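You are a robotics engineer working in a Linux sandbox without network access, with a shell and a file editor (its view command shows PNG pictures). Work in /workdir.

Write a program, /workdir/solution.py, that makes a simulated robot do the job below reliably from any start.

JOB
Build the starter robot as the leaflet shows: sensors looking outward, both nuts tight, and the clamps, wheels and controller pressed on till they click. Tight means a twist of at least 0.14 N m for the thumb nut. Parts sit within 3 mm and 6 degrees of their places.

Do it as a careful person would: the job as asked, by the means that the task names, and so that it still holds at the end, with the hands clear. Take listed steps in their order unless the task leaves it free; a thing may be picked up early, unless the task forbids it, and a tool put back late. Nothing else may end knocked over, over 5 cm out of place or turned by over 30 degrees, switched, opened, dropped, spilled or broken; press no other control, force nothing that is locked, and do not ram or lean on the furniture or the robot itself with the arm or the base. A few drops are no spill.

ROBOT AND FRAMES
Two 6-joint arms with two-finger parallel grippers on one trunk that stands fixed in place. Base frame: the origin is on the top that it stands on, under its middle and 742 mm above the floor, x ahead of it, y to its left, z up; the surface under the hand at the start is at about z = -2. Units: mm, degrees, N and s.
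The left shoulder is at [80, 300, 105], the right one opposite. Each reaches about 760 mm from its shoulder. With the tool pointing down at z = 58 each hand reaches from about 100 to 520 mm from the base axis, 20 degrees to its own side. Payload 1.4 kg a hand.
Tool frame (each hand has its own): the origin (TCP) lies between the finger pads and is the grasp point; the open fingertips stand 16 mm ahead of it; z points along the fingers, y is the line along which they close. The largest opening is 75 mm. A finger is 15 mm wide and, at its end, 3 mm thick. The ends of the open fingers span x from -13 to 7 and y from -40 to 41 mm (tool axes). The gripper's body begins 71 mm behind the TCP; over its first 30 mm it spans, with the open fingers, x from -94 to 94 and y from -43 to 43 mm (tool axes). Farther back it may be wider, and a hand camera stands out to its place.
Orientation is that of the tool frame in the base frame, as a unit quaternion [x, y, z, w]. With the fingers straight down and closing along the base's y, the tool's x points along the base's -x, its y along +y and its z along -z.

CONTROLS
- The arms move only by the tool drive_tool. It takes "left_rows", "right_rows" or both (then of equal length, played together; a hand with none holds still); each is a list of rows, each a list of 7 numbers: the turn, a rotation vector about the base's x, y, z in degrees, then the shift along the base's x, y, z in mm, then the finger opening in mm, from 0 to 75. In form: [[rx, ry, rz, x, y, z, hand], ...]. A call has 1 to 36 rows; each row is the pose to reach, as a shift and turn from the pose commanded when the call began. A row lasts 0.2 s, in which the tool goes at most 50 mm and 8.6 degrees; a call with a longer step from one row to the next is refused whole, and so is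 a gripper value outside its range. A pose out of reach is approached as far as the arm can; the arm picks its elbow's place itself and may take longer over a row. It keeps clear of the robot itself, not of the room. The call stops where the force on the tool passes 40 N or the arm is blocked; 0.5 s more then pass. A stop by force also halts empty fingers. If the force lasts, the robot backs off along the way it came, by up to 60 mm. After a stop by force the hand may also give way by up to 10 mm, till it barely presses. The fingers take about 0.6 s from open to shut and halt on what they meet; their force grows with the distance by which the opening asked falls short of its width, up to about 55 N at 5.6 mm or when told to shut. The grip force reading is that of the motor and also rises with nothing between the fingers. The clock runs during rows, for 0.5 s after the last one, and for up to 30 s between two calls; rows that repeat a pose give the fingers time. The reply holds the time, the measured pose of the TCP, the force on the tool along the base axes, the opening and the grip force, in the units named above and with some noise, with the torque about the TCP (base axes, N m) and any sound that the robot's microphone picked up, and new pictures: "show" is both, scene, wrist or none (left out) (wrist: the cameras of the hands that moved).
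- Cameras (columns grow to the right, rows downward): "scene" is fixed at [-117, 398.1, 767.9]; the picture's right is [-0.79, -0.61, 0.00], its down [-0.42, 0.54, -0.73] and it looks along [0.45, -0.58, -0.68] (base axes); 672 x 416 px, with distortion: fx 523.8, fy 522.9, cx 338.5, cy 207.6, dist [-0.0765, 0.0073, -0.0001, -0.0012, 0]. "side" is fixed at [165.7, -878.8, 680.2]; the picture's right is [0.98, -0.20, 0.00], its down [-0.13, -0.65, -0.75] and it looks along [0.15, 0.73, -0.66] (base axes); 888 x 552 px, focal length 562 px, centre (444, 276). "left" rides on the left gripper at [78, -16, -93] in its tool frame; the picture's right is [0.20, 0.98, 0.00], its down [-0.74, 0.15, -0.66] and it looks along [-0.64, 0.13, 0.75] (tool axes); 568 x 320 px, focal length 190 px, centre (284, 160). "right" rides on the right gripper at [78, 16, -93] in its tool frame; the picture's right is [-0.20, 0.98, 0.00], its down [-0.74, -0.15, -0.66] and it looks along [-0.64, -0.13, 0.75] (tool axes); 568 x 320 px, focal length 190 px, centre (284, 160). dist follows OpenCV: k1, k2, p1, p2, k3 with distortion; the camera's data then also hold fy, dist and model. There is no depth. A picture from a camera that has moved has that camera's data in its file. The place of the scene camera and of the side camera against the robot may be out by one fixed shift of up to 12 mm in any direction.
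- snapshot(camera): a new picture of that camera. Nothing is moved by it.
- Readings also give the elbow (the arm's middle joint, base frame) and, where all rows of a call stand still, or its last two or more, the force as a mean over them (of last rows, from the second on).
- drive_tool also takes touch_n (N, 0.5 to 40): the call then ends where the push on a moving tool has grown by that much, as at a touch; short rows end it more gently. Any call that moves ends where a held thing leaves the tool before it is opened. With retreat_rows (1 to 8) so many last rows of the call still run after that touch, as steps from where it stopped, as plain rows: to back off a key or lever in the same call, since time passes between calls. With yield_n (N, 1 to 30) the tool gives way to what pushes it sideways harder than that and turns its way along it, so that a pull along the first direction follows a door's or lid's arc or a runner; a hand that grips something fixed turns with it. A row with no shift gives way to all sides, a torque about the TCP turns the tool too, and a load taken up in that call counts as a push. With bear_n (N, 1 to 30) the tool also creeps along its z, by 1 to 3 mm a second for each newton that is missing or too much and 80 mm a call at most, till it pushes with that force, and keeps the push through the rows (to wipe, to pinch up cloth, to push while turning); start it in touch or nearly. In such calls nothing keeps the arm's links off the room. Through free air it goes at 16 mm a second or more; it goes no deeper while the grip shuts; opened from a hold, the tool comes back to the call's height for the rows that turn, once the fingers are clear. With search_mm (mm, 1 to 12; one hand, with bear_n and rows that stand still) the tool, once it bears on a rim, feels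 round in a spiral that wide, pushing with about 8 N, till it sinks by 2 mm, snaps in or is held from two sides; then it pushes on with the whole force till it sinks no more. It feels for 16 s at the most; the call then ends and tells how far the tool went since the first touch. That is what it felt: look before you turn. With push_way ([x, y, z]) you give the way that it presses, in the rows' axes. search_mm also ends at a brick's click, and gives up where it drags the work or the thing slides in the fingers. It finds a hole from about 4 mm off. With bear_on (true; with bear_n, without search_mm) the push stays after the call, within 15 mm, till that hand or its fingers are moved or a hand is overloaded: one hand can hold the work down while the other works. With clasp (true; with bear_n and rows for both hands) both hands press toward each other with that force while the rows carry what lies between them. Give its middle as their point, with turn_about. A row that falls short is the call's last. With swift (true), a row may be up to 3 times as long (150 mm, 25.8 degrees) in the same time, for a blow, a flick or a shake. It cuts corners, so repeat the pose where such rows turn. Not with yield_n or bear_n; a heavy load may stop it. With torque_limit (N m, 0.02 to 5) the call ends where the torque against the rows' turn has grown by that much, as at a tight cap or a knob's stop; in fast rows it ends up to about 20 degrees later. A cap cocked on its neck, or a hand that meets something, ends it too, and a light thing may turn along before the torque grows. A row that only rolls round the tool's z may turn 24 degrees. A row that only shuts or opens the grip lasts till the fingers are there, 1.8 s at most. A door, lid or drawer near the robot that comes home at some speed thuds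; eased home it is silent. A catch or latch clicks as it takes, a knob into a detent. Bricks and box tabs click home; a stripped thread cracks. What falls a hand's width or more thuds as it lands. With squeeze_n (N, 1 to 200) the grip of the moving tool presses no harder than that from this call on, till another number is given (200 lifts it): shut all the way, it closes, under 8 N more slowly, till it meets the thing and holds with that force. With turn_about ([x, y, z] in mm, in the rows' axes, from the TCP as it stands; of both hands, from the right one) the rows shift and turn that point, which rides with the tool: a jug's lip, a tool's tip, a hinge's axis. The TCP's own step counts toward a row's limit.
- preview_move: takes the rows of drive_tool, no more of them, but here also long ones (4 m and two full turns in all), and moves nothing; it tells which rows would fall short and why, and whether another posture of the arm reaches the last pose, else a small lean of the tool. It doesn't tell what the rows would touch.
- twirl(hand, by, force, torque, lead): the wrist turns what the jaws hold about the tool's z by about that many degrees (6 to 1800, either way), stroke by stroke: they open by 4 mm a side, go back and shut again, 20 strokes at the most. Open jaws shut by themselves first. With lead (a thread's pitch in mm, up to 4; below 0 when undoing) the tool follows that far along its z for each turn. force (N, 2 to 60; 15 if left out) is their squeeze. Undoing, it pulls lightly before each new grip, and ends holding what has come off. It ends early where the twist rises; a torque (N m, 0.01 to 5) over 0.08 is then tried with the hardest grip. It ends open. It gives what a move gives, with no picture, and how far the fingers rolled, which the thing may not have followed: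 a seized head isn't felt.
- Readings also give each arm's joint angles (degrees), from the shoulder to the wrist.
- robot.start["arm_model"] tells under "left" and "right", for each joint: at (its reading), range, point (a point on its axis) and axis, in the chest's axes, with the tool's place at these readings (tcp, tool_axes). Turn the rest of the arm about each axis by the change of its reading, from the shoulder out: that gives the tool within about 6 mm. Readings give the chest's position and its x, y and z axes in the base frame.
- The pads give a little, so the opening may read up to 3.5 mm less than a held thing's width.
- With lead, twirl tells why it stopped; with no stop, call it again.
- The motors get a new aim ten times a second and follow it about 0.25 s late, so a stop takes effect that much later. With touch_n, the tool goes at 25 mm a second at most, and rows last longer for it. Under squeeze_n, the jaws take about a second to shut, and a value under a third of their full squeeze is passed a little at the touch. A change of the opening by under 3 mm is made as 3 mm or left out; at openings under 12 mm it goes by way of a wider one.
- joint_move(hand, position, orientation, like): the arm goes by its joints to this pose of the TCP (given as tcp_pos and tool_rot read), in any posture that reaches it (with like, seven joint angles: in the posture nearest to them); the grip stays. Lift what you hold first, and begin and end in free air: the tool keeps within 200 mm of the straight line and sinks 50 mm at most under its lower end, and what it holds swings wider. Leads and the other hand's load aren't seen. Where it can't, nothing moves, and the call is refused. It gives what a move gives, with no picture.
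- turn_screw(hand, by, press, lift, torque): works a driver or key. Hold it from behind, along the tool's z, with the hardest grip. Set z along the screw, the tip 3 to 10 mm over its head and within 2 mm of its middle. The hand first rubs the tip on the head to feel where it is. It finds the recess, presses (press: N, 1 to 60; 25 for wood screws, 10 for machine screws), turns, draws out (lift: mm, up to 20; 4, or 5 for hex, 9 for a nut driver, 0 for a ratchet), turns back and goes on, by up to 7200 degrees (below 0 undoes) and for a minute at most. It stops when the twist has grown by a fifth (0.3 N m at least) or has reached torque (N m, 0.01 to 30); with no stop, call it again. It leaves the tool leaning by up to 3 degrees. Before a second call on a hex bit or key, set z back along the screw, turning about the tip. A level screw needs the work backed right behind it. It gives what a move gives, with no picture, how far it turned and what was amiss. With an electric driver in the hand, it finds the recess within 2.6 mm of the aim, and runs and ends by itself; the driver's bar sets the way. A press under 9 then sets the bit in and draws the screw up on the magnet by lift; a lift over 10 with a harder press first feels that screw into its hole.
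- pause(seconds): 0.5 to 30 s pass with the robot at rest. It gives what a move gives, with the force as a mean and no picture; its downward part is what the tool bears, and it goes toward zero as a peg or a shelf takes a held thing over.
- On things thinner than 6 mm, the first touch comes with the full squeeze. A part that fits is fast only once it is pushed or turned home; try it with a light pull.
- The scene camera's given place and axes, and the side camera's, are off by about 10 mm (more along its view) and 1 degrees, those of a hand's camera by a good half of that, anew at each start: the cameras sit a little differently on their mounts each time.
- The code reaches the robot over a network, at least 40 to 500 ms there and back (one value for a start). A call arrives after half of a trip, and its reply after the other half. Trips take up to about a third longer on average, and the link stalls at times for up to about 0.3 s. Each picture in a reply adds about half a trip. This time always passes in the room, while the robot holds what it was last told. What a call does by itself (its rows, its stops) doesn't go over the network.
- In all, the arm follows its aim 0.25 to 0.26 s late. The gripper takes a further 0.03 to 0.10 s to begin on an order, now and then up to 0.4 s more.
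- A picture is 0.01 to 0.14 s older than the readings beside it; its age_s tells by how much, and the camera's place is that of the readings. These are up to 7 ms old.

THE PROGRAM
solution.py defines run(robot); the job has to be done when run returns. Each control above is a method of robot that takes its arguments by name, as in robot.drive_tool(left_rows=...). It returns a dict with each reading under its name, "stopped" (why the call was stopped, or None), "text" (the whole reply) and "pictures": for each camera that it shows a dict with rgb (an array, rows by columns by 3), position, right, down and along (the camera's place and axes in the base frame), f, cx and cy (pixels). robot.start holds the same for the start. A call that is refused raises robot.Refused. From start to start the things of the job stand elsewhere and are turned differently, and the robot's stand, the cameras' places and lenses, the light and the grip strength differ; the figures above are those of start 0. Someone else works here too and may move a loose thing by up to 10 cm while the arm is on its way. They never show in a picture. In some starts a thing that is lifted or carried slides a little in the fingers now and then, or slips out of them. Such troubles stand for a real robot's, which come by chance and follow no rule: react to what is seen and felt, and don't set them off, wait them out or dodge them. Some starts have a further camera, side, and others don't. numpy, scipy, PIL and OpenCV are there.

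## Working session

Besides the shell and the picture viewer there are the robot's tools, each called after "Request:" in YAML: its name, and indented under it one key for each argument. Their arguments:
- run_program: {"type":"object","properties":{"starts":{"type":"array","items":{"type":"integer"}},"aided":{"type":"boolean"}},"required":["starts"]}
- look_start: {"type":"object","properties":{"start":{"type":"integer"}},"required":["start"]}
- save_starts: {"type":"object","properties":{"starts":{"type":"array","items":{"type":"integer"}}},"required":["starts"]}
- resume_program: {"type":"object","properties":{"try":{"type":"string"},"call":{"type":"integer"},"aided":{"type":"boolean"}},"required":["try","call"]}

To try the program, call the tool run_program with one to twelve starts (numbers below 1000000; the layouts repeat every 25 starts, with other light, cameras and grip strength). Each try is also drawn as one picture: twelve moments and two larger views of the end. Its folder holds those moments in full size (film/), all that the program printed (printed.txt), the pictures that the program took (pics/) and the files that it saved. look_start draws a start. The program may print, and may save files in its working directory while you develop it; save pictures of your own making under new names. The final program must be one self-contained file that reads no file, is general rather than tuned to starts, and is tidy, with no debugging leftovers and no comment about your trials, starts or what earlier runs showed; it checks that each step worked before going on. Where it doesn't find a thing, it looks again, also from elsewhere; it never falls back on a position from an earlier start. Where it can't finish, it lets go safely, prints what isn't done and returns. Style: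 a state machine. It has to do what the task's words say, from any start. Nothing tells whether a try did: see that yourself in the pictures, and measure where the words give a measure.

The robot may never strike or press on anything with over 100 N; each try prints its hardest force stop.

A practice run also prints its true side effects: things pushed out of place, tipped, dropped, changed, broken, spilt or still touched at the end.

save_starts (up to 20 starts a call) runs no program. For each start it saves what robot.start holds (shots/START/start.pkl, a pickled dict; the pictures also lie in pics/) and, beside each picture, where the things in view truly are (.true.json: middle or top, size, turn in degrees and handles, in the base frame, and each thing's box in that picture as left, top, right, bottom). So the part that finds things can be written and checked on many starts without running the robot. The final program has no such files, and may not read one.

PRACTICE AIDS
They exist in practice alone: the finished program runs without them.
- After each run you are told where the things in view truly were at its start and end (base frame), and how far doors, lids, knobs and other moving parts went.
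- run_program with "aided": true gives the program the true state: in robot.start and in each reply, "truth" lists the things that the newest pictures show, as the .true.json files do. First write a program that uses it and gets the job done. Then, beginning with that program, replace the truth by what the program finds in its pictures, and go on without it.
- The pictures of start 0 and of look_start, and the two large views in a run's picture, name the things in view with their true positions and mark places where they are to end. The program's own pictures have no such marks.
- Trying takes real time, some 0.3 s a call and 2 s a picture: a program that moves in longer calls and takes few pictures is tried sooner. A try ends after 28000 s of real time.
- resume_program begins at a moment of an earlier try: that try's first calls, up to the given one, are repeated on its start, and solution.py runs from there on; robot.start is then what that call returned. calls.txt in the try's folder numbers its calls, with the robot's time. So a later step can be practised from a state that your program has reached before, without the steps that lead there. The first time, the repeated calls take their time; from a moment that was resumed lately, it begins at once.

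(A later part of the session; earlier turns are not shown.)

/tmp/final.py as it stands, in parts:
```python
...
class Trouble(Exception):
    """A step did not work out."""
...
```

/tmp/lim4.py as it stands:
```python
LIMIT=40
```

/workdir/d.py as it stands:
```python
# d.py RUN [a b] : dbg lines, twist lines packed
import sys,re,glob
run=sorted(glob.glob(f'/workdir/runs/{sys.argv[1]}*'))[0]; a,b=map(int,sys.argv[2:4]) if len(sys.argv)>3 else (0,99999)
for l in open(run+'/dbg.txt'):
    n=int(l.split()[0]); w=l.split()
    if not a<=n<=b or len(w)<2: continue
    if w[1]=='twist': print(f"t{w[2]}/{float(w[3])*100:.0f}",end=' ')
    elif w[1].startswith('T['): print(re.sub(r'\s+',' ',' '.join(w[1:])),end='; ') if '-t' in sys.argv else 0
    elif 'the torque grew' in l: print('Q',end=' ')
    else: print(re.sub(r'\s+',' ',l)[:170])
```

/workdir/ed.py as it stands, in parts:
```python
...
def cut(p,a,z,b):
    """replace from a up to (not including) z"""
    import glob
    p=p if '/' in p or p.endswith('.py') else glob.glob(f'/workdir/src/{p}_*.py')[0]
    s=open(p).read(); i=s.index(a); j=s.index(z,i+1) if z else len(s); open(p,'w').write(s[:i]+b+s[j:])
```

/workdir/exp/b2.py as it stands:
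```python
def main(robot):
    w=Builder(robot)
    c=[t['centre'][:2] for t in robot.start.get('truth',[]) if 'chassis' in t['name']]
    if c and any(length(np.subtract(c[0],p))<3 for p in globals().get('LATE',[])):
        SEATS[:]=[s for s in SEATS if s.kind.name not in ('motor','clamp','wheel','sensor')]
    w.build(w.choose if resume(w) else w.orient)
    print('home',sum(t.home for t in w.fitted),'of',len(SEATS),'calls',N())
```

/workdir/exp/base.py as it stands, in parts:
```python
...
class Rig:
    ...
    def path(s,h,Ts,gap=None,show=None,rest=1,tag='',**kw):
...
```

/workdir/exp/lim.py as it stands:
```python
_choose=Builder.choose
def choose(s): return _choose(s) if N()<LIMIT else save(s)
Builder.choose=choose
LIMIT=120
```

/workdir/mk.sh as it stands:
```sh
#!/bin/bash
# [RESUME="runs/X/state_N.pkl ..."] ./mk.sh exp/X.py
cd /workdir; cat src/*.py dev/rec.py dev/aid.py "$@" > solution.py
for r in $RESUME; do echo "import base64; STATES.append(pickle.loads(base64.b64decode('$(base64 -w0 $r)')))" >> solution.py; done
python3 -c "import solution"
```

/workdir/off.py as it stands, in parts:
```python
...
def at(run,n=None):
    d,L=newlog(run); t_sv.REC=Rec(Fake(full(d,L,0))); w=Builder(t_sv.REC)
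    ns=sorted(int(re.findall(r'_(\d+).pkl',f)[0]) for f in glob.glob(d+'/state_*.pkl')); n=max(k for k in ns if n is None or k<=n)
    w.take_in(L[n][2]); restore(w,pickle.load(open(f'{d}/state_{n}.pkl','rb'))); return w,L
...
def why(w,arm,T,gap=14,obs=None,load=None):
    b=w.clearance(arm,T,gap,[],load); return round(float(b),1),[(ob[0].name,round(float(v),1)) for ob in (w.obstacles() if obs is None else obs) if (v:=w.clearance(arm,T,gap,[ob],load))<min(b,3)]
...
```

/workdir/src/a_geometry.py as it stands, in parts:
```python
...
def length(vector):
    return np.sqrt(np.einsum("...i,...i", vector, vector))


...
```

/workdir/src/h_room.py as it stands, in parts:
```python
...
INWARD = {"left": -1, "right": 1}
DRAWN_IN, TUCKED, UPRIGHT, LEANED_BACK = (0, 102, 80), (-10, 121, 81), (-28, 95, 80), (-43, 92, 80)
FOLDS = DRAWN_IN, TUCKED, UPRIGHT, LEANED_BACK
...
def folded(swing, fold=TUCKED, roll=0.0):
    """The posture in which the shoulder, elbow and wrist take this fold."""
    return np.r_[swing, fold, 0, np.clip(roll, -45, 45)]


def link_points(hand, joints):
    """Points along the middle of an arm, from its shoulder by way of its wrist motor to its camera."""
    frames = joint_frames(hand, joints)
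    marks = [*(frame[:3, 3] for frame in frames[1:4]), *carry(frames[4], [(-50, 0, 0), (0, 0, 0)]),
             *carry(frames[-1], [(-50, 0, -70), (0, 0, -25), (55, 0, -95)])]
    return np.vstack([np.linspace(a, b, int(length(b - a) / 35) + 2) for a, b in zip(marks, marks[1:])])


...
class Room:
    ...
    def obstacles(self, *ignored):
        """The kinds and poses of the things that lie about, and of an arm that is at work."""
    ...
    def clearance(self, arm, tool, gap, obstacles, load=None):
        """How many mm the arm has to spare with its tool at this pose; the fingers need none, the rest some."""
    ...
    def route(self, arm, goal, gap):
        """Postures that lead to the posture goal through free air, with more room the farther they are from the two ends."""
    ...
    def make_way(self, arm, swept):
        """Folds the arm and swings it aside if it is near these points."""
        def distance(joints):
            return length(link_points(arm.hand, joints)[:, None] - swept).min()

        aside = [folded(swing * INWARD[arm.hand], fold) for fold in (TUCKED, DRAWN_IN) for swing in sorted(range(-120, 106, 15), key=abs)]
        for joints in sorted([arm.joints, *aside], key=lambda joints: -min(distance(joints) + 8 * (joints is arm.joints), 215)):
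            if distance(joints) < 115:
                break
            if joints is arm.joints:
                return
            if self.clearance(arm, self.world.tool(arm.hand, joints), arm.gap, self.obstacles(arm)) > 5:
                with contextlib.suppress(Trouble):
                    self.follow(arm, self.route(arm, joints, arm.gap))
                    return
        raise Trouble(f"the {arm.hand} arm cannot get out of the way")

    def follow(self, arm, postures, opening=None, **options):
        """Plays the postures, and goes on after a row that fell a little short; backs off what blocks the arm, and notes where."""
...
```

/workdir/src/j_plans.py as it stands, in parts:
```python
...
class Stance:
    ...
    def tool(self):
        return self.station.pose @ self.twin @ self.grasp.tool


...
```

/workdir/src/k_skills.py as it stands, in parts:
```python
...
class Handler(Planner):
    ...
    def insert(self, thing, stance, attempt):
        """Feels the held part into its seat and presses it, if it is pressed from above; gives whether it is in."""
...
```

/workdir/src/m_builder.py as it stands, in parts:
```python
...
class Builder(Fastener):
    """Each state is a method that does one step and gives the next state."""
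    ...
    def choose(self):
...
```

```bash
cd /workdir && sed -n 135,331p src/j_plans.py
```

```text
    while np.isfinite((station := min(stations, key=lambda station: station.bounds.min())).bounds.min()):
        if stances := settle(station, station):
            return stances[0]
    return None


def near_side(points):
    """The pinches on the near side of a part with these points, in a frame at its top whose x leads away from the arm."""
    def width(depth):
        return np.ptp(np.r_[0, points[points[:, 0] < depth, 1]])

    pinches = [Pinch(shift(-short, 0, -drop) @ turn(y=-lean), min(2 * np.abs(points[:, 1]).max(), 60),
                     3 * short - 3 * drop + 25 * (width(12 - short) - width(5.5 - short)))
               for short, drop, lean in itertools.product((0, 3, 6, 9, 13), (2, 6), (0, 3, 5, 6.5, 8))]
    return Kind("near side of a part", 0, MOTOR, pinches=pinches)


def remoteness(point):
    """How far a point is from the foot of the nearer arm."""
    return length(point - list(BASE.values())).min()


def awkwardness(chassis):
    """How badly the chassis stands for one hand to work on its rear while the other holds its front."""
    rear, front, costs = carry(chassis, (0, 45, 0))[:2], carry(chassis, (0, -17, 0))[:2], []
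    for worker, helper in itertools.permutations(BASE[hand][:2] for hand in HANDS):
        strains = np.maximum(np.abs([length(rear - worker) - 320, length(front - helper) - 440]) - (60, 90), 0) / 25
        facing = np.arccos(np.clip(unit(front - rear) @ unit(unit(helper - front) + unit(rear - worker)), -1, 1)) / RAD
        costs.append(strains @ strains + (facing / 20) ** 2)
    return min(costs)


class Planner(Surveyor):
    @property
    def chassis(self):
        return self.all_of(KINDS["chassis"])[0]

    def over_floor(self, tool, pinch):
        """The tool's pose, raised as far as its fingertips need to clear the floor of the pinch."""
        lowest = carry(tool, finger_shape(round(pinch.gap))[0].corners)[:, 2].min()
        return shift(z=max(self.world.table + pinch.floor - lowest, 0)) @ tool

    def room_at(self, points, *ignored):
        """How far each of these points on the table is from the nearest thing."""
        outlines = [carry(pose, kind.skeleton) for kind, pose in self.obstacles(*ignored)]
        outlines += [FOOTED.skeleton(15), CELLS[self.unexplained() > 0.25]]
        behind = carry(inv(self.pose(self.leaflet)), points)[:, 1] > -30
        return KDTree(np.vstack(outlines)[:, :2]).query(points[:, :2])[0] * (self.kit_area(points) > 0.4) * ~behind

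    def free_spots(self, kind, *ignored):
        """Roomy places that were seen to be bare and that one arm or both reach well, each with a cost."""
        room = self.room_at(CELLS, *ignored) - kind.solid.radius
        strain = [(np.maximum(np.abs(length(CELLS[:, :2] - BASE[hand][:2]) - 330) - 70, 0) / 50) ** 2 for hand in HANDS]
        cost = np.where(room > 18, (np.maximum(70 - room, 0) / 25) ** 2 + 30 * np.maximum(0.8 - self.shown, 0), np.inf)
        cost += length(CELLS - self.middle(self.chassis)) / 150
        spots = {}
        for wanted in (*strain, sum(strain)):
            total = cost + wanted
            for _ in range(3):
                spots[total.argmin()] = cost[total.argmin()]
                total = np.where(length(CELLS - CELLS[total.argmin()]) < 60, np.inf, total)
        return [(CELLS[index], cost) for index, cost in spots.items()]

    def relays(self, kind, *ignored):
        """Pairs of stations at which a part can be put down, if need be leaning so that it tips upright, and taken again."""
        obstacles, pairs = self.obstacles(*ignored), []
        for ((x, y, _), cost), (rest, leans) in itertools.product(self.free_spots(kind, *ignored), kind.stands()):
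            for yaw in np.arange(0, kind.period(rest), 45):
                lies = shift(x, y, self.world.table) @ turn(z=yaw) @ rest
                take = Station(self, kind, lies, obstacles)
                for lean in leans:
                    pose = lies @ turn(*lean)
                    pose = shift(z=self.world.table - carry(pose, kind.solid.corners)[:, 2].min()) @ pose
                    put = Station(self, kind, pose, obstacles, RELAY_COST + cost + (length(lean) / 9) ** 2, rest=rest, lies=lies)
                    pairs.append((put, take))
        return pairs

    def seat_stations(self, seats):
        """The stations of those seats to which nothing on the table bars the way."""
        chassis, others = self.pose(self.chassis), self.obstacles(self.chassis, *self.fitted)

        def free(seat):
            poses = [chassis @ shift(*np.multiply(seat.way, height)) @ seat.pose for height in (2, seat.entry, seat.entry + 9)]
            return all(gap_between((seat.kind.solid, seat.kind.skeleton), (kind.solid, kind.skeleton), inv(pose) @ other) > 4
                       for pose in poses for kind, other in others)

        return [Station(self, seat.kind, chassis @ seat.pose, self.obstacles(), seat=seat) for seat in seats if free(seat)]

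    def plan_slide(self, hindrance):
        """The stances at both ends of a slide that brings the chassis to a handier pose, where hindrance is low."""
        handle = next((thing for thing in self.fitted if thing.kind is KINDS["deck"]), self.chassis)
        built, start = [self.chassis, *self.fitted], self.pose(self.chassis)
        offset, steps = inv(start) @ self.pose(handle), np.arange(-150, 151, 15)
        moves = [(shift(x, y) @ start @ turn(z=yaw), np.hypot(x, y) / 60 + abs(yaw) / 90)
                 for x in steps for y in steps for yaw in range(-105, 106, 15) if np.hypot(x, y) + abs(yaw) >= 30]
        rooms = self.room_at(np.vstack([carry(pose, ELBOW_ROOM) for pose, _ in moves]), *built).reshape(len(moves), -1).min(1)
        costs = [cost + awkwardness(pose) + max(25 - room, 0) ** 2 / 30 for (pose, cost), room in zip(moves, rooms)]
        moves = [(costs[index], moves[index][0]) for index in np.argsort(costs)]
        moves = moves[:200] + moves[200:3000:6]
        swept = [carry(between(start, pose, share), FOOTPRINT) for _, pose in moves for share in np.linspace(0, 1, 9)]
        rooms = self.room_at(np.reshape(swept, (-1, 3)), *built).reshape(-1, 9, len(FOOTPRINT)).min(2)
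        tight = np.maximum(np.minimum(rooms[:, 0], 16) - rooms.min(1), 0) ** 2 / 12 + 4 * (rooms[:, 1:] < 4).sum(1) ** 2
        obstacles = self.obstacles(*built)
        goals = [Station(self, handle.kind, moves[index][1] @ offset, obstacles, moves[index][0] + tight[index])
                 for index in np.argsort([cost for cost, _ in moves] + tight)[:200]]
        here = Station(self, handle.kind, start @ offset, self.obstacles(handle))
        here.surcharge([np.inf if arm.held else 0 for arm in self.arms])
        least, stances = np.inf, None
        for _ in range(16):
            cost, ends = first_carry([here], goals)
            if cost >= least:
                break
            goal = ends[1].station.pose
            least, stances = min((least, stances), (cost + hindrance(goal @ inv(offset)), ends), key=lambda way: way[0])
            goals = [other for other in goals if length(apart(goal, other.pose) * (3, 3, 3, 1, 1, 1)) > 40]
        if not stances:
            raise Trouble("the chassis cannot be brought to a handier place")
        log("slide", stances[0].arm.hand, apart(start, stances[1].station.pose @ inv(offset)), round(awkwardness(start)), round(awkwardness(stances[1].station.pose @ inv(offset))), round(stances[1].cost), round(least))
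        return stances

    def stance_at(self, kind, pose, *ignored):
        """The best stance for taking hold of a part at this pose."""
        if stance := best_stance([Station(self, kind, pose, self.obstacles(*ignored))]):
            return stance
        raise Awkward(f"no hand gets at the {kind.name}")

    def drag_cost(self, thing, step):
        """How far from the arms and how near to tall things a part gets by this step, and how close it passes others."""
        points, over = carry(self.pose(thing), thing.kind.skeleton), self.middle(thing)[None] + step + (0, 0, 100)
        tall = min(FIXTURES.distance(over, 150), LEAFLET.distance(carry(inv(self.pose(self.leaflet)), over), 150))
        rooms = self.room_at(np.vstack(np.linspace(points, points + step, 6)), thing).reshape(6, -1).min(1)
        far = np.maximum(remoteness(over) - np.array([500, 650]), 0).sum()
        return far - tall - min(rooms[-1], 25) + 3 * np.maximum(6 - rooms, 0).sum()

    def tip_pinch(self, thing, obstacles):
        """The stance in which the very fingertips pinch the near side of a part, or None."""
        points, stations = carry(self.pose(thing), thing.kind.skeleton), []
        for hand, slant in itertools.product(HANDS, (0, -12, 12, -25, 25)):
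            x, y, _ = self.middle(thing) - BASE[hand]
            top = shift(*self.middle(thing)[:2], points[:, 2].max()) @ turn(z=np.arctan2(y, x) / RAD + slant)
            stations.append(Station(self, near_side(carry(inv(top), points)), top, obstacles))
        return best_stance(stations)

    def tip_behind(self, thing, step, obstacles):
        """The stance in which a fingertip stands behind a part so as to push it along this step, or None."""
        points, middle = carry(self.pose(thing), thing.kind.skeleton), self.middle(thing)
        rim = middle * (1, 1, 0) + unit(step) * ((points - middle) @ unit(step)).min()
        spots = (10, self.world.table + 6, 0), (8, points[:, 2].max() - 1, 6)
        return best_stance([Station(self, RAKE, shift(*rim - behind * unit(step)) @ shift(z=height),
                                    [*obstacles, (thing.kind, shift(z=-overlap) @ self.pose(thing))], overlap)
                            for behind, height, overlap in spots])

    def bold_obstacles(self, thing, boldness):
        """The things round a part, with the margin kept from the leaflet cut by so many mm, and that from the others by less."""
        aside = shift(-boldness * np.sign(carry(inv(self.pose(self.leaflet)), self.middle(thing))[0]), boldness)
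        return [(kind, pose @ aside if kind.solid is LEAFLET else shift(z=-boldness / 3) @ pose) for kind, pose in self.obstacles(thing)]

    def plan_drag(self, thing, obstacles):
        """A stance in which to draw or rake a part that no hand can take, and the step, or None."""
        pinch = self.drags % 4 and self.tip_pinch(thing, obstacles)
        steps = [carry(turn(z=angle), (reach, 0, 0)) for angle in range(0, 360, 20) for reach in ((22, 42, 85) if pinch else (45,))]
        for step in sorted(steps, key=lambda step: self.drag_cost(thing, step))[:len(steps) // 3]:
            stance = pinch or self.tip_behind(thing, step, obstacles)
            for share in (1, 0.6) * bool(stance):
                arm, end = stance.arm, shift(*share * step) @ self.over_floor(stance.tool, stance.grasp.pinch)
                if joint_room(arm.joints_for(end)) > 3 and self.clearance(arm, end, stance.gap, obstacles) > -1:
                    return stance, share * step
        return None

    def plan_rest(self, arm):
        """The stance in which to put down what an arm holds."""
        stances = first_carry([InHand(arm)], [put for put, _ in self.relays(arm.held.kind)])[1]
        if not stances:
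            raise Trouble(f"there is no place to put the {arm.held.kind.name}")
        return stances[1]

    def plan(self, seats):
        """The part to take next for one of these seats, and the stances to take it and to put it."""
        kind = seats[0].kind
        starts = ({InHand(arm): arm.held for arm in self.arms if arm.held} or
                  {Station(self, kind, self.pose(thing), self.obstacles(thing), 5 * (not thing.sure)): thing
                   for thing in self.all_of(kind) if self.loose(thing)})
        goals, relays = self.seat_stations(seats), None
        if not first_carry(goals, goals)[1]:
            raise Awkward(f"no hand gets at the place of the {kind.name}")
        cost, stances = first_carry(list(starts), goals)
        for stops in (1, 2, 3):
            if cost > (RELAY_COST + 8) * stops ** 2:
                relays = relays or self.relays(kind)
                cost, stances = min((cost, stances), first_carry(list(starts), goals, relays, stops), key=lambda way: way[0])
        if not stances:
            thing = max(starts.values(), key=lambda thing: thing.belief)
            raise Trouble(f"the {kind.name} cannot be brought to its place") if self.holder(thing) else Unhandy(thing)
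        log("plan", kind.name, round(cost), stances[0].arm.hand, self.middle(starts[stances[0].station])[:2], stances[1].station.pose[:2, 3], tilts(stances))
        return starts[stances[0].station], *stances
```

```bash
cd /workdir && grep -n "make_way\|\.route(" src/*.py | cut -c1-170; grep -c "out of the way" runs/05*/dbg.txt runs/04[3-9]*/dbg.txt | grep -v ":0" | tr '\n' ' '; cat > t_tmp2.py <<'E'
from off import *
def mw(self,arm,swept):
    def distance(joints): return length(link_points(arm.hand, joints)[:, None] - swept).min()
    print(' now',round(distance(arm.joints)))
    for fold in FOLDS:
        print(' ',fold,*[f"{swing}:{distance(j):.0f}/{self.clearance(arm, self.world.tool(arm.hand, j), arm.gap, self.obstacles(arm)):.0f}" for swing in range(-120,61,15) for j in [folded(swing*INWARD[arm.hand],fold)]])
    for sw in (0,-30,-60,-90):
        try: print(sw,len(self.route(arm,folded(sw*INWARD[arm.hand]),arm.gap)))
        except Trouble as e: print(sw,e)
    raise Trouble('x')
Builder.make_way=mw
for run,n in (('060_start101',125),('060_start102',316)):
    w,L=at(run,n)
    try: w.choose()()
    except Trouble as e: print(e)
    a=w.arms[0]; print(why(w,a,a.tool,a.gap))
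E
python3 t_tmp2.py 2>&1 | cut -c1-250 | tail -30;  python3 d.py 060_start101 110 127 | cut -c1-150 
```

```text
src/h_room.py:170:        postures = self.route(arm, goal, max(arm.gap, opening or 0))
src/h_room.py:172:            self.make_way(self.other(arm), np.vstack([link_points(arm.hand, joints) for joints in postures]))
src/h_room.py:175:    def make_way(self, arm, swept):
src/h_room.py:188:                    self.follow(arm, self.route(arm, joints, arm.gap))
src/m_builder.py:205:        self.make_way(arm, self.middle(self.chassis)[None] + [(0, 0, 0), (0, 0, 100)])
runs/043_start22/dbg.txt:3 runs/043_start37/dbg.txt:1 runs/043_start4/dbg.txt:15 runs/045_start17/dbg.txt:6 runs/046_start27/dbg.txt:8 runs/046_start31/dbg.txt:7 runs/046_start47/dbg.txt:1  0
plan clamp 17 right [208.4 123.7] [ 308.5 -209.8] [0, 0]
 now 25
  (0, 102, 80) -120:191/-50 -105:190/-50 -90:188/-45 -75:184/-32 -60:180/-42 -45:175/-46 -30:170/-43 -15:165/-32 0:156/-16 15:106/12 30:40/22 45:3/22 60:3/22
  (-10, 121, 81) -120:175/-41 -105:175/-39 -90:175/-32 -75:174/-15 -60:174/-23 -45:173/-26 -30:170/-23 -15:162/-15 0:134/-1 15:98/22 30:35/22 45:10/22 60:24/22
  (-28, 95, 80) -120:134/-9 -105:139/-8 -90:146/-8 -75:155/-6 -60:164/-9 -45:171/-10 -30:174/-10 -15:176/-6 0:160/12 15:117/-1 30:86/-5 45:79/-6 60:91/-5
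  (-43, 92, 80) -120:91/14 -105:104/14 -90:123/15 -75:143/22 -60:160/22 -45:173/22 -30:179/22 -15:180/22 0:177/0 15:167/-9 30:150/-19 45:144/-19 60:151/-19
0 34
-30 62
-60 99
-90 88
x
(2.6, [])
 0
plan battery 69 right [260.3 198.1] [ 360. -250.] [-45, -34]
 now 26
  (0, 102, 80) -120:184/-40 -105:183/-32 -90:181/-22 -75:178/-36 -60:174/-43 -45:169/-43 -30:164/-37 -15:159/-23 0:129/-25 15:83/-6 30:34/22 45:5/22 60:10/22
  (-10, 121, 81) -120:151/-29 -105:152/-18 -90:154/-6 -75:156/-17 -60:160/-23 -45:163/-23 -30:165/-18 -15:152/-7 0:117/22 15:77/17 30:32/22 45:12/22 60:10/22
  (-28, 95, 80) -120:81/5 -105:90/8 -90:107/1 -75:129/-6 -60:148/-8 -45:164/-6 -30:174/-5 -15:163/2 0:139/22 15:109/22 30:71/22 45:25/22 60:11/22
  (-43, 92, 80) -120:20/22 -105:47/22 -90:87/22 -75:125/22 -60:151/22 -45:172/22 -30:174/22 -15:164/22 0:145/22 15:119/8 30:91/-2 45:70/-2 60:65/13
0 15
-30 50
-60 76
-90 100
x
(22.0, [])
112 picked -1.0 [-0.1 -0.2 -0. 2.6 0.4 3.7] 
112 TROUBLE Trouble('the left arm has no free way') [('deliver', 2699), ('set_down', 2189), ('travel', 1141), ('route', 1136)] 
116 plan clamp 45 left [167.5 89.3] [205.1 120.1] [34] 
121 set -1.7 
123 release 10.0 0.2 
125 plan clamp 19 right [208.4 123.7] [ 336.2 -170.6] [0, 0] 
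125 TROUBLE Trouble('the left arm cannot get out of the way') [('take', 2692), ('pick', 2137), ('straddle', 2128), ('travel', 1143)] 
127 plan clamp 24 right [208.4 123.7] [ 308.5 -209.8] [11, 11] 
```

```bash
cd /workdir && python3 - <<'E'
import sys; sys.path.insert(0,'/workdir')
from ed import *
cut('h','''        aside = [folded(swing * INWARD''','''        raise Trouble(f"the {arm.hand} arm cannot get out''','''        def ranked(folds, *others):
            aside = [folded(swing * INWARD[arm.hand], fold) for fold in folds for swing in sorted(range(-120, 106, 15), key=abs)]
            clear = [joints for joints in (*others, *aside) if distance(joints) >= 115]
            return sorted(clear, key=lambda joints: -min(distance(joints) + 8 * (joints is arm.joints), 215))

        for joints in ranked((TUCKED, DRAWN_IN), arm.joints) + ranked((UPRIGHT, LEANED_BACK)):
            if joints is arm.joints:
                return
            if self.clearance(arm, self.world.tool(arm.hand, joints), arm.gap, self.obstacles(arm)) > 5 - 2 * self.setbacks:
                with contextlib.suppress(Trouble):
                    self.follow(arm, self.route(arm, joints, arm.gap))
                    return
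''')
E
sed -n 173,195p src/h_room.py; echo "LIMIT=110" > /tmp/lim3.py;  RESUME="runs/060_start101/state_921.pkl" ./mk.sh exp/b2.py exp/lim.py /tmp/lim4.py; cat src/i_eyes.py
```

```text
        return self.follow(arm, postures, opening, **options)

    def make_way(self, arm, swept):
        """Folds the arm and swings it aside if it is near these points."""
        def distance(joints):
            return length(link_points(arm.hand, joints)[:, None] - swept).min()

        def ranked(folds, *others):
            aside = [folded(swing * INWARD[arm.hand], fold) for fold in folds for swing in sorted(range(-120, 106, 15), key=abs)]
            clear = [joints for joints in (*others, *aside) if distance(joints) >= 115]
            return sorted(clear, key=lambda joints: -min(distance(joints) + 8 * (joints is arm.joints), 215))

        for joints in ranked((TUCKED, DRAWN_IN), arm.joints) + ranked((UPRIGHT, LEANED_BACK)):
            if joints is arm.joints:
                return
            if self.clearance(arm, self.world.tool(arm.hand, joints), arm.gap, self.obstacles(arm)) > 5 - 2 * self.setbacks:
                with contextlib.suppress(Trouble):
                    self.follow(arm, self.route(arm, joints, arm.gap))
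                    return
        raise Trouble(f"the {arm.hand} arm cannot get out of the way")

    def follow(self, arm, postures, opening=None, **options):
        """Plays the postures, and goes on after a row that fell a little short; backs off what blocks the arm, and notes where."""
# ------------------------------------------------------------------ keeping track of things with the hand cameras

SEEN, WELL_SEEN = 0.3, 0.5
NUDGES = np.array([(0, 0, 0), (2, 2, 2), (7, 7, 5)])
MOUNT_SLIPS = [(0, 0, 0), *itertools.product((-4, 4), (-5, 5), (-9, 9))]
SLIPS = np.array([(0.7, 1.5, 0.8, 0.5, 0.6, 0.5, 1), (0.7, 1.5, 0.8, 2, 0.6, 2, 5), (2, 10, 2, 3, 0.6, 3, 5)])


class Watcher(Room):
    def fit_mount(self, arm, guess):
        """How well the fingers are seen in the arm's first pictures, and how the camera then sits on the hand."""
        usual, pose, firmness = inv(MOUNTS[arm.hand]), inv(guess), 1 / np.array([0.4, 0.4, 0.4, 5, 5, 10]) ** 2
        for reach, blur in ((20, 8), (14, 5), (10, 3), (6, 2), (4, 1), (3, 0.6)):
            matches = [Match(picture, [(fingers(gap), pose), (housing(arm.hand, gap), pose)], 0, up, reach)
                       for picture, gap, up in arm.samples[len(arm.samples) > 2:]]
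            for _ in range(4):
                back = restep(inv(pose))
                weight, pull = (np.mean(terms, 0) for terms in zip(*[match.pull(pose, blur) for match in matches]))
                pose = pose @ to_pose(np.linalg.solve(weight + (back.T * firmness) @ back,
                                                      pull + back.T @ (firmness * to_step(usual @ inv(pose)))))
        return np.mean([match.support(pose)[0] for match in matches]), inv(pose)

    def picture(self, arm, reply):
        """The picture of a hand's camera in a reply; the first few also tell how that camera is mounted."""
        picture = Picture(reply["pictures"][arm.hand])
        if len(arm.samples) < 6:
            arm.samples.append((picture, arm.gap, arm.camera[2, :3]))
            guesses = [arm.mount] + [MOUNTS[arm.hand] @ shift(*slip) for slip in MOUNT_SLIPS] * (len(arm.samples) < 4)
            arm.mount = max((self.fit_mount(arm, guess) for guess in guesses), key=lambda fit: fit[0])[1]
        return picture

    def in_view(self, arm, picture, farthest):
        """The things that the picture should show, the largest first."""
        sizes = {}
        for thing in self.things:
            middle = carry(inv(arm.camera) @ self.pose(thing), thing.kind.solid.middle)
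            size = thing.kind.solid.radius / max(middle[2], 1) * picture.f
            if middle[2] > 30 and length(middle) < farthest + thing.kind.solid.radius and picture.holds(picture.project(middle), -size / 2):
                sizes[thing] = size
        return sorted(sizes, key=sizes.get, reverse=True)

    def scene(self, arm, things):
        view, hand, other = inv(arm.camera), inv(arm.mount), self.other(arm)
        return ([(thing.kind.solid, view @ self.pose(thing)) for thing in things] +
                [(fingers(arm.gap), hand), (housing(arm.hand, arm.gap), hand)] + [(fingers(other.gap), view @ other.tool)] * other.busy)

    def sighting(self, arm, picture, things, thing, doubts, enough=WELL_SEEN):
        """Fits a thing under ever wider doubts till it is well seen; gives the best fit and the index of its doubt."""
        scene, which, best = self.scene(arm, things), things.index(thing), (Sighting(SAME), 0)
        for index, doubt in enumerate(doubts):
            seen = sight(picture, scene, which, arm.camera[2, :3], doubt + shape_doubt(*scene[which]), gloss=0.6)
            if seen.count > 15 and seen.support > 1.15 * best[0].support:
                best = seen, index
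            if best[0].support > enough:
                break
        return best

    def track(self, arm, picture, things, thing, nudges, least=SEEN):
        """Fits a thing on the table where it is expected, or else as if nudged, and learns from it; gives its support."""
        slopes = self.world.slopes(arm.hand, arm.joints, thing.place, self.pose(thing))
        doubt, own = slopes @ self.world.cov @ slopes.T, slopes[:, thing.place]
        seen, index = self.sighting(arm, picture, things, thing, [2 * doubt + own * nudge ** 2 @ own.T for nudge in nudges])
        if seen.support > least:
            self.world.loosen(thing.place, nudges[index])
            self.world.learn(slopes, seen.weight, seen.pull)
        return seen.support

    def track_assembly(self, arm, picture, things, chassis, riders):
        """Fits the chassis together with the parts on it, and then its uppermost board alone; gives the support."""
        whole = replace(chassis, kind=assembly(*[rider.seat for rider in riders]))
        others = [thing for thing in things if thing not in (chassis, *riders)]
        support = 1.5 * self.track(arm, picture, [whole, *others], whole, NUDGES, SEEN / 1.5)
        board = next((rider for rider in riders if rider.kind.solid is DECK), chassis)
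        if support > SEEN and board in things:
            self.track(arm, picture, things, board, NUDGES[:1])
        return support

    def track_held(self, arm, picture, things, slips):
        """Fits the thing in the fingers, which may have slid, most of all up or down; gives its support."""
        thing, up = arm.held, np.r_[0, 0, 0, arm.tool[2, :3] * (1, 0, 1)]
        thing.offset = arm.first_hold
        ways = restep(shift(z=-PAD) @ thing.offset) @ np.c_[np.eye(6), up]
        doubts = [ways * spread ** 2 @ ways.T for spread in slips]
        seen, index = self.sighting(arm, picture, things, thing, doubts, SEEN)
        if seen.support > SEEN:
            thing.offset = thing.offset @ to_pose(seen.step(thing.kind.solid, doubts[index]))
        return seen.support

    def track_fitted(self, arm, picture, things, thing):
        """Fits a part in its seat; a view from aside tells how far it stands out of that. Gives its support."""
        way = np.r_[0, 0, 0, thing.seat.way @ thing.offset[:3, :3]]
        aside = length(np.cross(unit(carry(inv(self.pose(thing)), arm.camera[:3, 3]) - thing.kind.solid.middle), way[3:]))
        doubt = np.diag([1, 1, 1, 0.1, 0.1, 0.1]) + 3 ** 2 * min(aside / 0.45, 1) ** 4 * np.outer(way, way)
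        seen, _ = self.sighting(arm, picture, things, thing, [doubt])
        if seen.support > SEEN:
            thing.offset = thing.offset @ to_pose(way * (way @ seen.step(thing.kind.solid, doubt)))
        return seen.support

    def spokes_behind(self, picture, scene, index, up):
        """Whether a wheel shows spokes on the side that should have none, or the other way round."""
        pose = scene[index][1]
        side = unit(inv(pose)[:3, 3] - WHEEL.middle)[0]
        hub = picture.project(carry(pose, HUB * (np.sign(side), 1, 1)))
        red = tones(np.maximum(picture.sample(hub[None])[0], 0))[render(scene, picture.rays(hub), up)[0] == index, 1]
        return abs(side) > 0.3 and len(red) > 30 and (np.ptp(np.percentile(red, (30, 92))) > 0.15) != (side > 0)

    def half_turn(self, arm, picture, thing):
        """The half turn by which a close picture shows a part on the table to lie otherwise than was thought, or None."""
        things, kind = self.in_view(arm, picture, 300), thing.kind
        scene, index, up = self.scene(arm, things), things.index(thing), arm.camera[2, :3]
        pose = scene[index][1]

        def support(half):
            scene[index] = kind.solid, pose @ half
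            glossy = kind.solid is NUT and (thing.offset @ half)[2, 2] < -0.9
            doubt = np.diag([0.5, 0.5, 25, 9, 9, 2]) + shape_doubt(*scene[index])
            return sight(picture, scene, index, up, doubt, gloss=0.6).support * (1.75 if glossy else 1)

        if kind.solid is WHEEL:
            return kind.about_turn if self.spokes_behind(picture, scene, index, up) else None
        rivals = [(kind.about_turn, 1.25)] * bool(kind.turned(kind.about_turn) > 90)
        rivals += [(kind.overturn, 1.06)] * bool(kind in self.upset and kind.solid in (NUT, BATTERY) and abs(thing.offset[2, 2]) > 0.9)
        return next((half for half, margin in rivals if support(half) > max(margin * support(SAME), SEEN)), None)

    def turn_about(self, thing, half):
        """Takes it that a part on the table lies turned by this half turn."""
        pose, offset = self.pose(thing) @ half, thing.offset @ half
        thing.offset = min(thing.kind.rests, key=lambda rest: length((offset @ inv(rest))[2] * (20, 20, 20, 1) - (0, 0, 20, 0)))
        self.world.put(thing.place, pose @ inv(thing.offset), 2)

    def look(self, arm, reply, *wanted, slips=SLIPS):
        """Takes in the picture of a reply; gives the support of each thing that it tried."""
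        picture = self.picture(arm, reply)
        things = self.in_view(arm, picture, 300)
        loose = [thing for thing in things if thing.kind.pinches and not thing.seat and not self.holder(thing) and thing not in wanted]
        riders = [thing for thing in self.things if thing.home and thing.kind.solid is not WHEEL and thing not in wanted]
        supports = collections.defaultdict(float)
        for thing in [*wanted, *loose[:3]]:
            if thing.kind.solid is CHASSIS and len(riders) > 4:
                supports[thing] = self.track_assembly(arm, picture, things, thing, riders)
            elif thing in things and thing.seat:
                supports[thing] = self.track_fitted(arm, picture, things, thing)
            elif thing in things and not self.holder(thing):
                supports[thing] = self.track(arm, picture, things, thing, NUDGES if thing in wanted else NUDGES[:1])
        if arm.held in things:
            supports[arm.held] = self.track_held(arm, picture, things, slips)
        return supports
```

Request:
resume_program:
  try: "060_start101"
  call: 921
  aided: true

```text
start 101: the program ran to its end; ended at 2128 s after 126 calls; force stops 0; side effects: none; picture: runs/063_start101/film.png
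truly, at the start (base frame, mm): robot chassis middle [362.0, -198.0, 22.0], turned 55.0 degrees; square motor middle [255.0, -91.0, 6.0], turned 155.0 degrees; square motor middle [436.0, -287.0, 6.0], turned 127.0 degrees; spacer middle [257.0, -266.0, 10.0], turned 68.0 degrees; spacer middle [619.0, -419.0, 10.0], turned -83.0 degrees; spacer middle [203.0, -226.0, 10.0], turned 150.0 degrees; spacer middle [506.0, -339.0, 10.0], turned 157.0 degrees; deck board middle [325.0, -8.0, 15.0], turned -74.0 degrees; yellow battery middle [105.0, -87.0, 5.0], turned -60.0 degrees; wall sensor middle [508.0, -398.0, 12.0], turned 38.0 degrees; wall sensor middle [279.0, -402.0, 12.0], turned -67.0 degrees; wall sensor middle [459.0, -232.0, 12.0], turned -59.0 degrees; motor clamp middle [173.0, 59.0, 5.0], turned 70.0 degrees; drive wheel middle [200.0, 2.0, 22.0], turned -63.0 degrees; thumb nut middle [241.0, -319.0, 5.0], turned -29.0 degrees; motor clamp middle [404.0, -111.0, 5.0], turned -149.0 degrees
truly, at the end (base frame, mm): robot chassis middle [281.0, -126.0, 22.0], turned 167.0 degrees; square motor middle [305.0, -160.0, 18.0], turned -18.0 degrees; square motor middle [244.0, -145.0, 18.0], turned -9.0 degrees; spacer middle [237.0, -165.0, 22.0], turned -66.0 degrees; spacer middle [302.0, -181.0, 22.0], turned 24.0 degrees; spacer middle [254.0, -126.0, 22.0], turned -139.0 degrees; spacer middle [305.0, -138.0, 22.0], turned -44.0 degrees; deck board middle [274.0, -152.0, 39.0], turned 167.0 degrees; yellow battery middle [285.0, -109.0, 18.0], turned -13.0 degrees; wall sensor middle [293.0, -73.0, 24.0], turned 167.0 degrees; wall sensor middle [324.0, -91.0, 24.0], turned 121.0 degrees; wall sensor middle [258.0, -75.0, 24.0], turned -148.0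 degrees; motor clamp middle [298.0, -158.0, 19.0], turned -12.0 degrees; drive wheel middle [222.0, -140.0, 18.0], turned -111.0 degrees; thumb nut middle [238.0, -165.0, 44.0], turned -168.0 degrees; motor clamp middle [251.0, -147.0, 19.0], turned 165.0 degrees
home 17 of 18 calls 125
```

```bash
cd /workdir && python3 d.py $(ls -t runs | head -1) | cut -c1-160 | head -24; python3 d.py 060_start101 921 960 | cut -c1-160 | head -24
```

```text
0 plan nut 0 right [ 285.1 -399.8] [ 254.3 -162.7] [0, 0] 
9 picked -1.4 [ 0. -0.1 0. -0.2 -0.2 0.3] 
13 above [-0. 0.2 0.1 0.1 -0.4 14.1] T[242, -111, 22]169/0 - 
14 in [ 0.1 -0.1 0.2 -0.2 -0. 7.9] [-0.4 -0.1 0. ] T[242, -111, 22]169/0 - 
15 in [ 0.1 -0.1 0.1 -0.5 0.3 4.6] [0.2 0.4 2. ] T[242, -111, 22]169/0 - 
16 in [ 0. -0.1 0. -0.5 0.4 4.5] [ 0.4 -0.2 5.2] T[242, -112, 22]169/0 - 
18 release 10.0 -0.5 
19 fitted nut False 5.7 0.67 T[242, -112, 22]169/0 - 
19 brace ('left', 31) 64 
19 TROUBLE Awkward('the two hands have no room at the nut') [('fasten', 2761), ('screw_down', 2593)] 
19 slide right [ 0. 0. 0. 45. -15. 0.] 3 0 1 1 
27 release 6.699999999999999 0.3 
29 brace ('left', 22) 184 
t1/4 t1/1 t1/1 t1/2 t1/3 t1/2 t1/5 t1/2 t1/0 t1/0 t1/2 t7/2 t5/27 
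921 plan nut 0 right [ 285.1 -399.8] [ 254.3 -162.7] [0, 0] 
930 picked -1.4 [ 0. 0.1 0. 0.1 -0.2 -0.1] 
936 above [-0. -0. 0.1 -0.1 -0.6 14.2] T[242, -111, 22]169/0 - 
937 in [-0. -0.1 0.1 -0. 5.1 8.1] [-0.1 -0.9 -0.3] T[242, -111, 22]169/0 - 
938 in [ 0.3 -0.1 -1.1 -0.6 5.4 4.5] [-0.8 -2.8 0.3] T[242, -110, 22]170/0 - 
939 in [ 0.4 0.3 -2.1 -0.4 5.9 4.3] [ 1.6 -1.1 3.9] T[241, -108, 22]171/0 - 
939 beside 
947 above [-0.3 0.2 0.2 0.2 -0.5 14.2] T[238, -112, 22]172/0 - 
948 in [ 0.3 -0. -0.7 1. -10.5 7.3] [-0.3 -0.3 -1.1] T[238, -112, 22]172/0 - 
949 in [-0.3 0.1 0.9 1.4 -1.7 4.6] [1.1 1.5 2. ] T[239, -114, 22]171/0 - 
950 in [-0.3 0.1 0.5 1. -1.9 4.3] [0.7 0.4 4.1] T[239, -114, 22]171/0 - 
952 release 9.0 0.5 
953 fitted nut False 4.7 0.07 T[239, -114, 22]171/0 - 
953 brace ('left', 31) 64 
953 TROUBLE Awkward('the two hands have no room at the nut') [('fasten', 2756), ('screw_down', 2589)] 
953 slide right [ 0. 0. -30. 0. 15. 0.] 3 5 6 11 
```

```bash
cd /workdir && python3 fin.py | tail -5; ./mk.sh exp/b2.py exp/lim.py /tmp/lim2.py; cat /tmp/lim2.py
```

```text
unused top []
unused attrs set()
2798 lines; over 140: 0
LIMIT=1900
```

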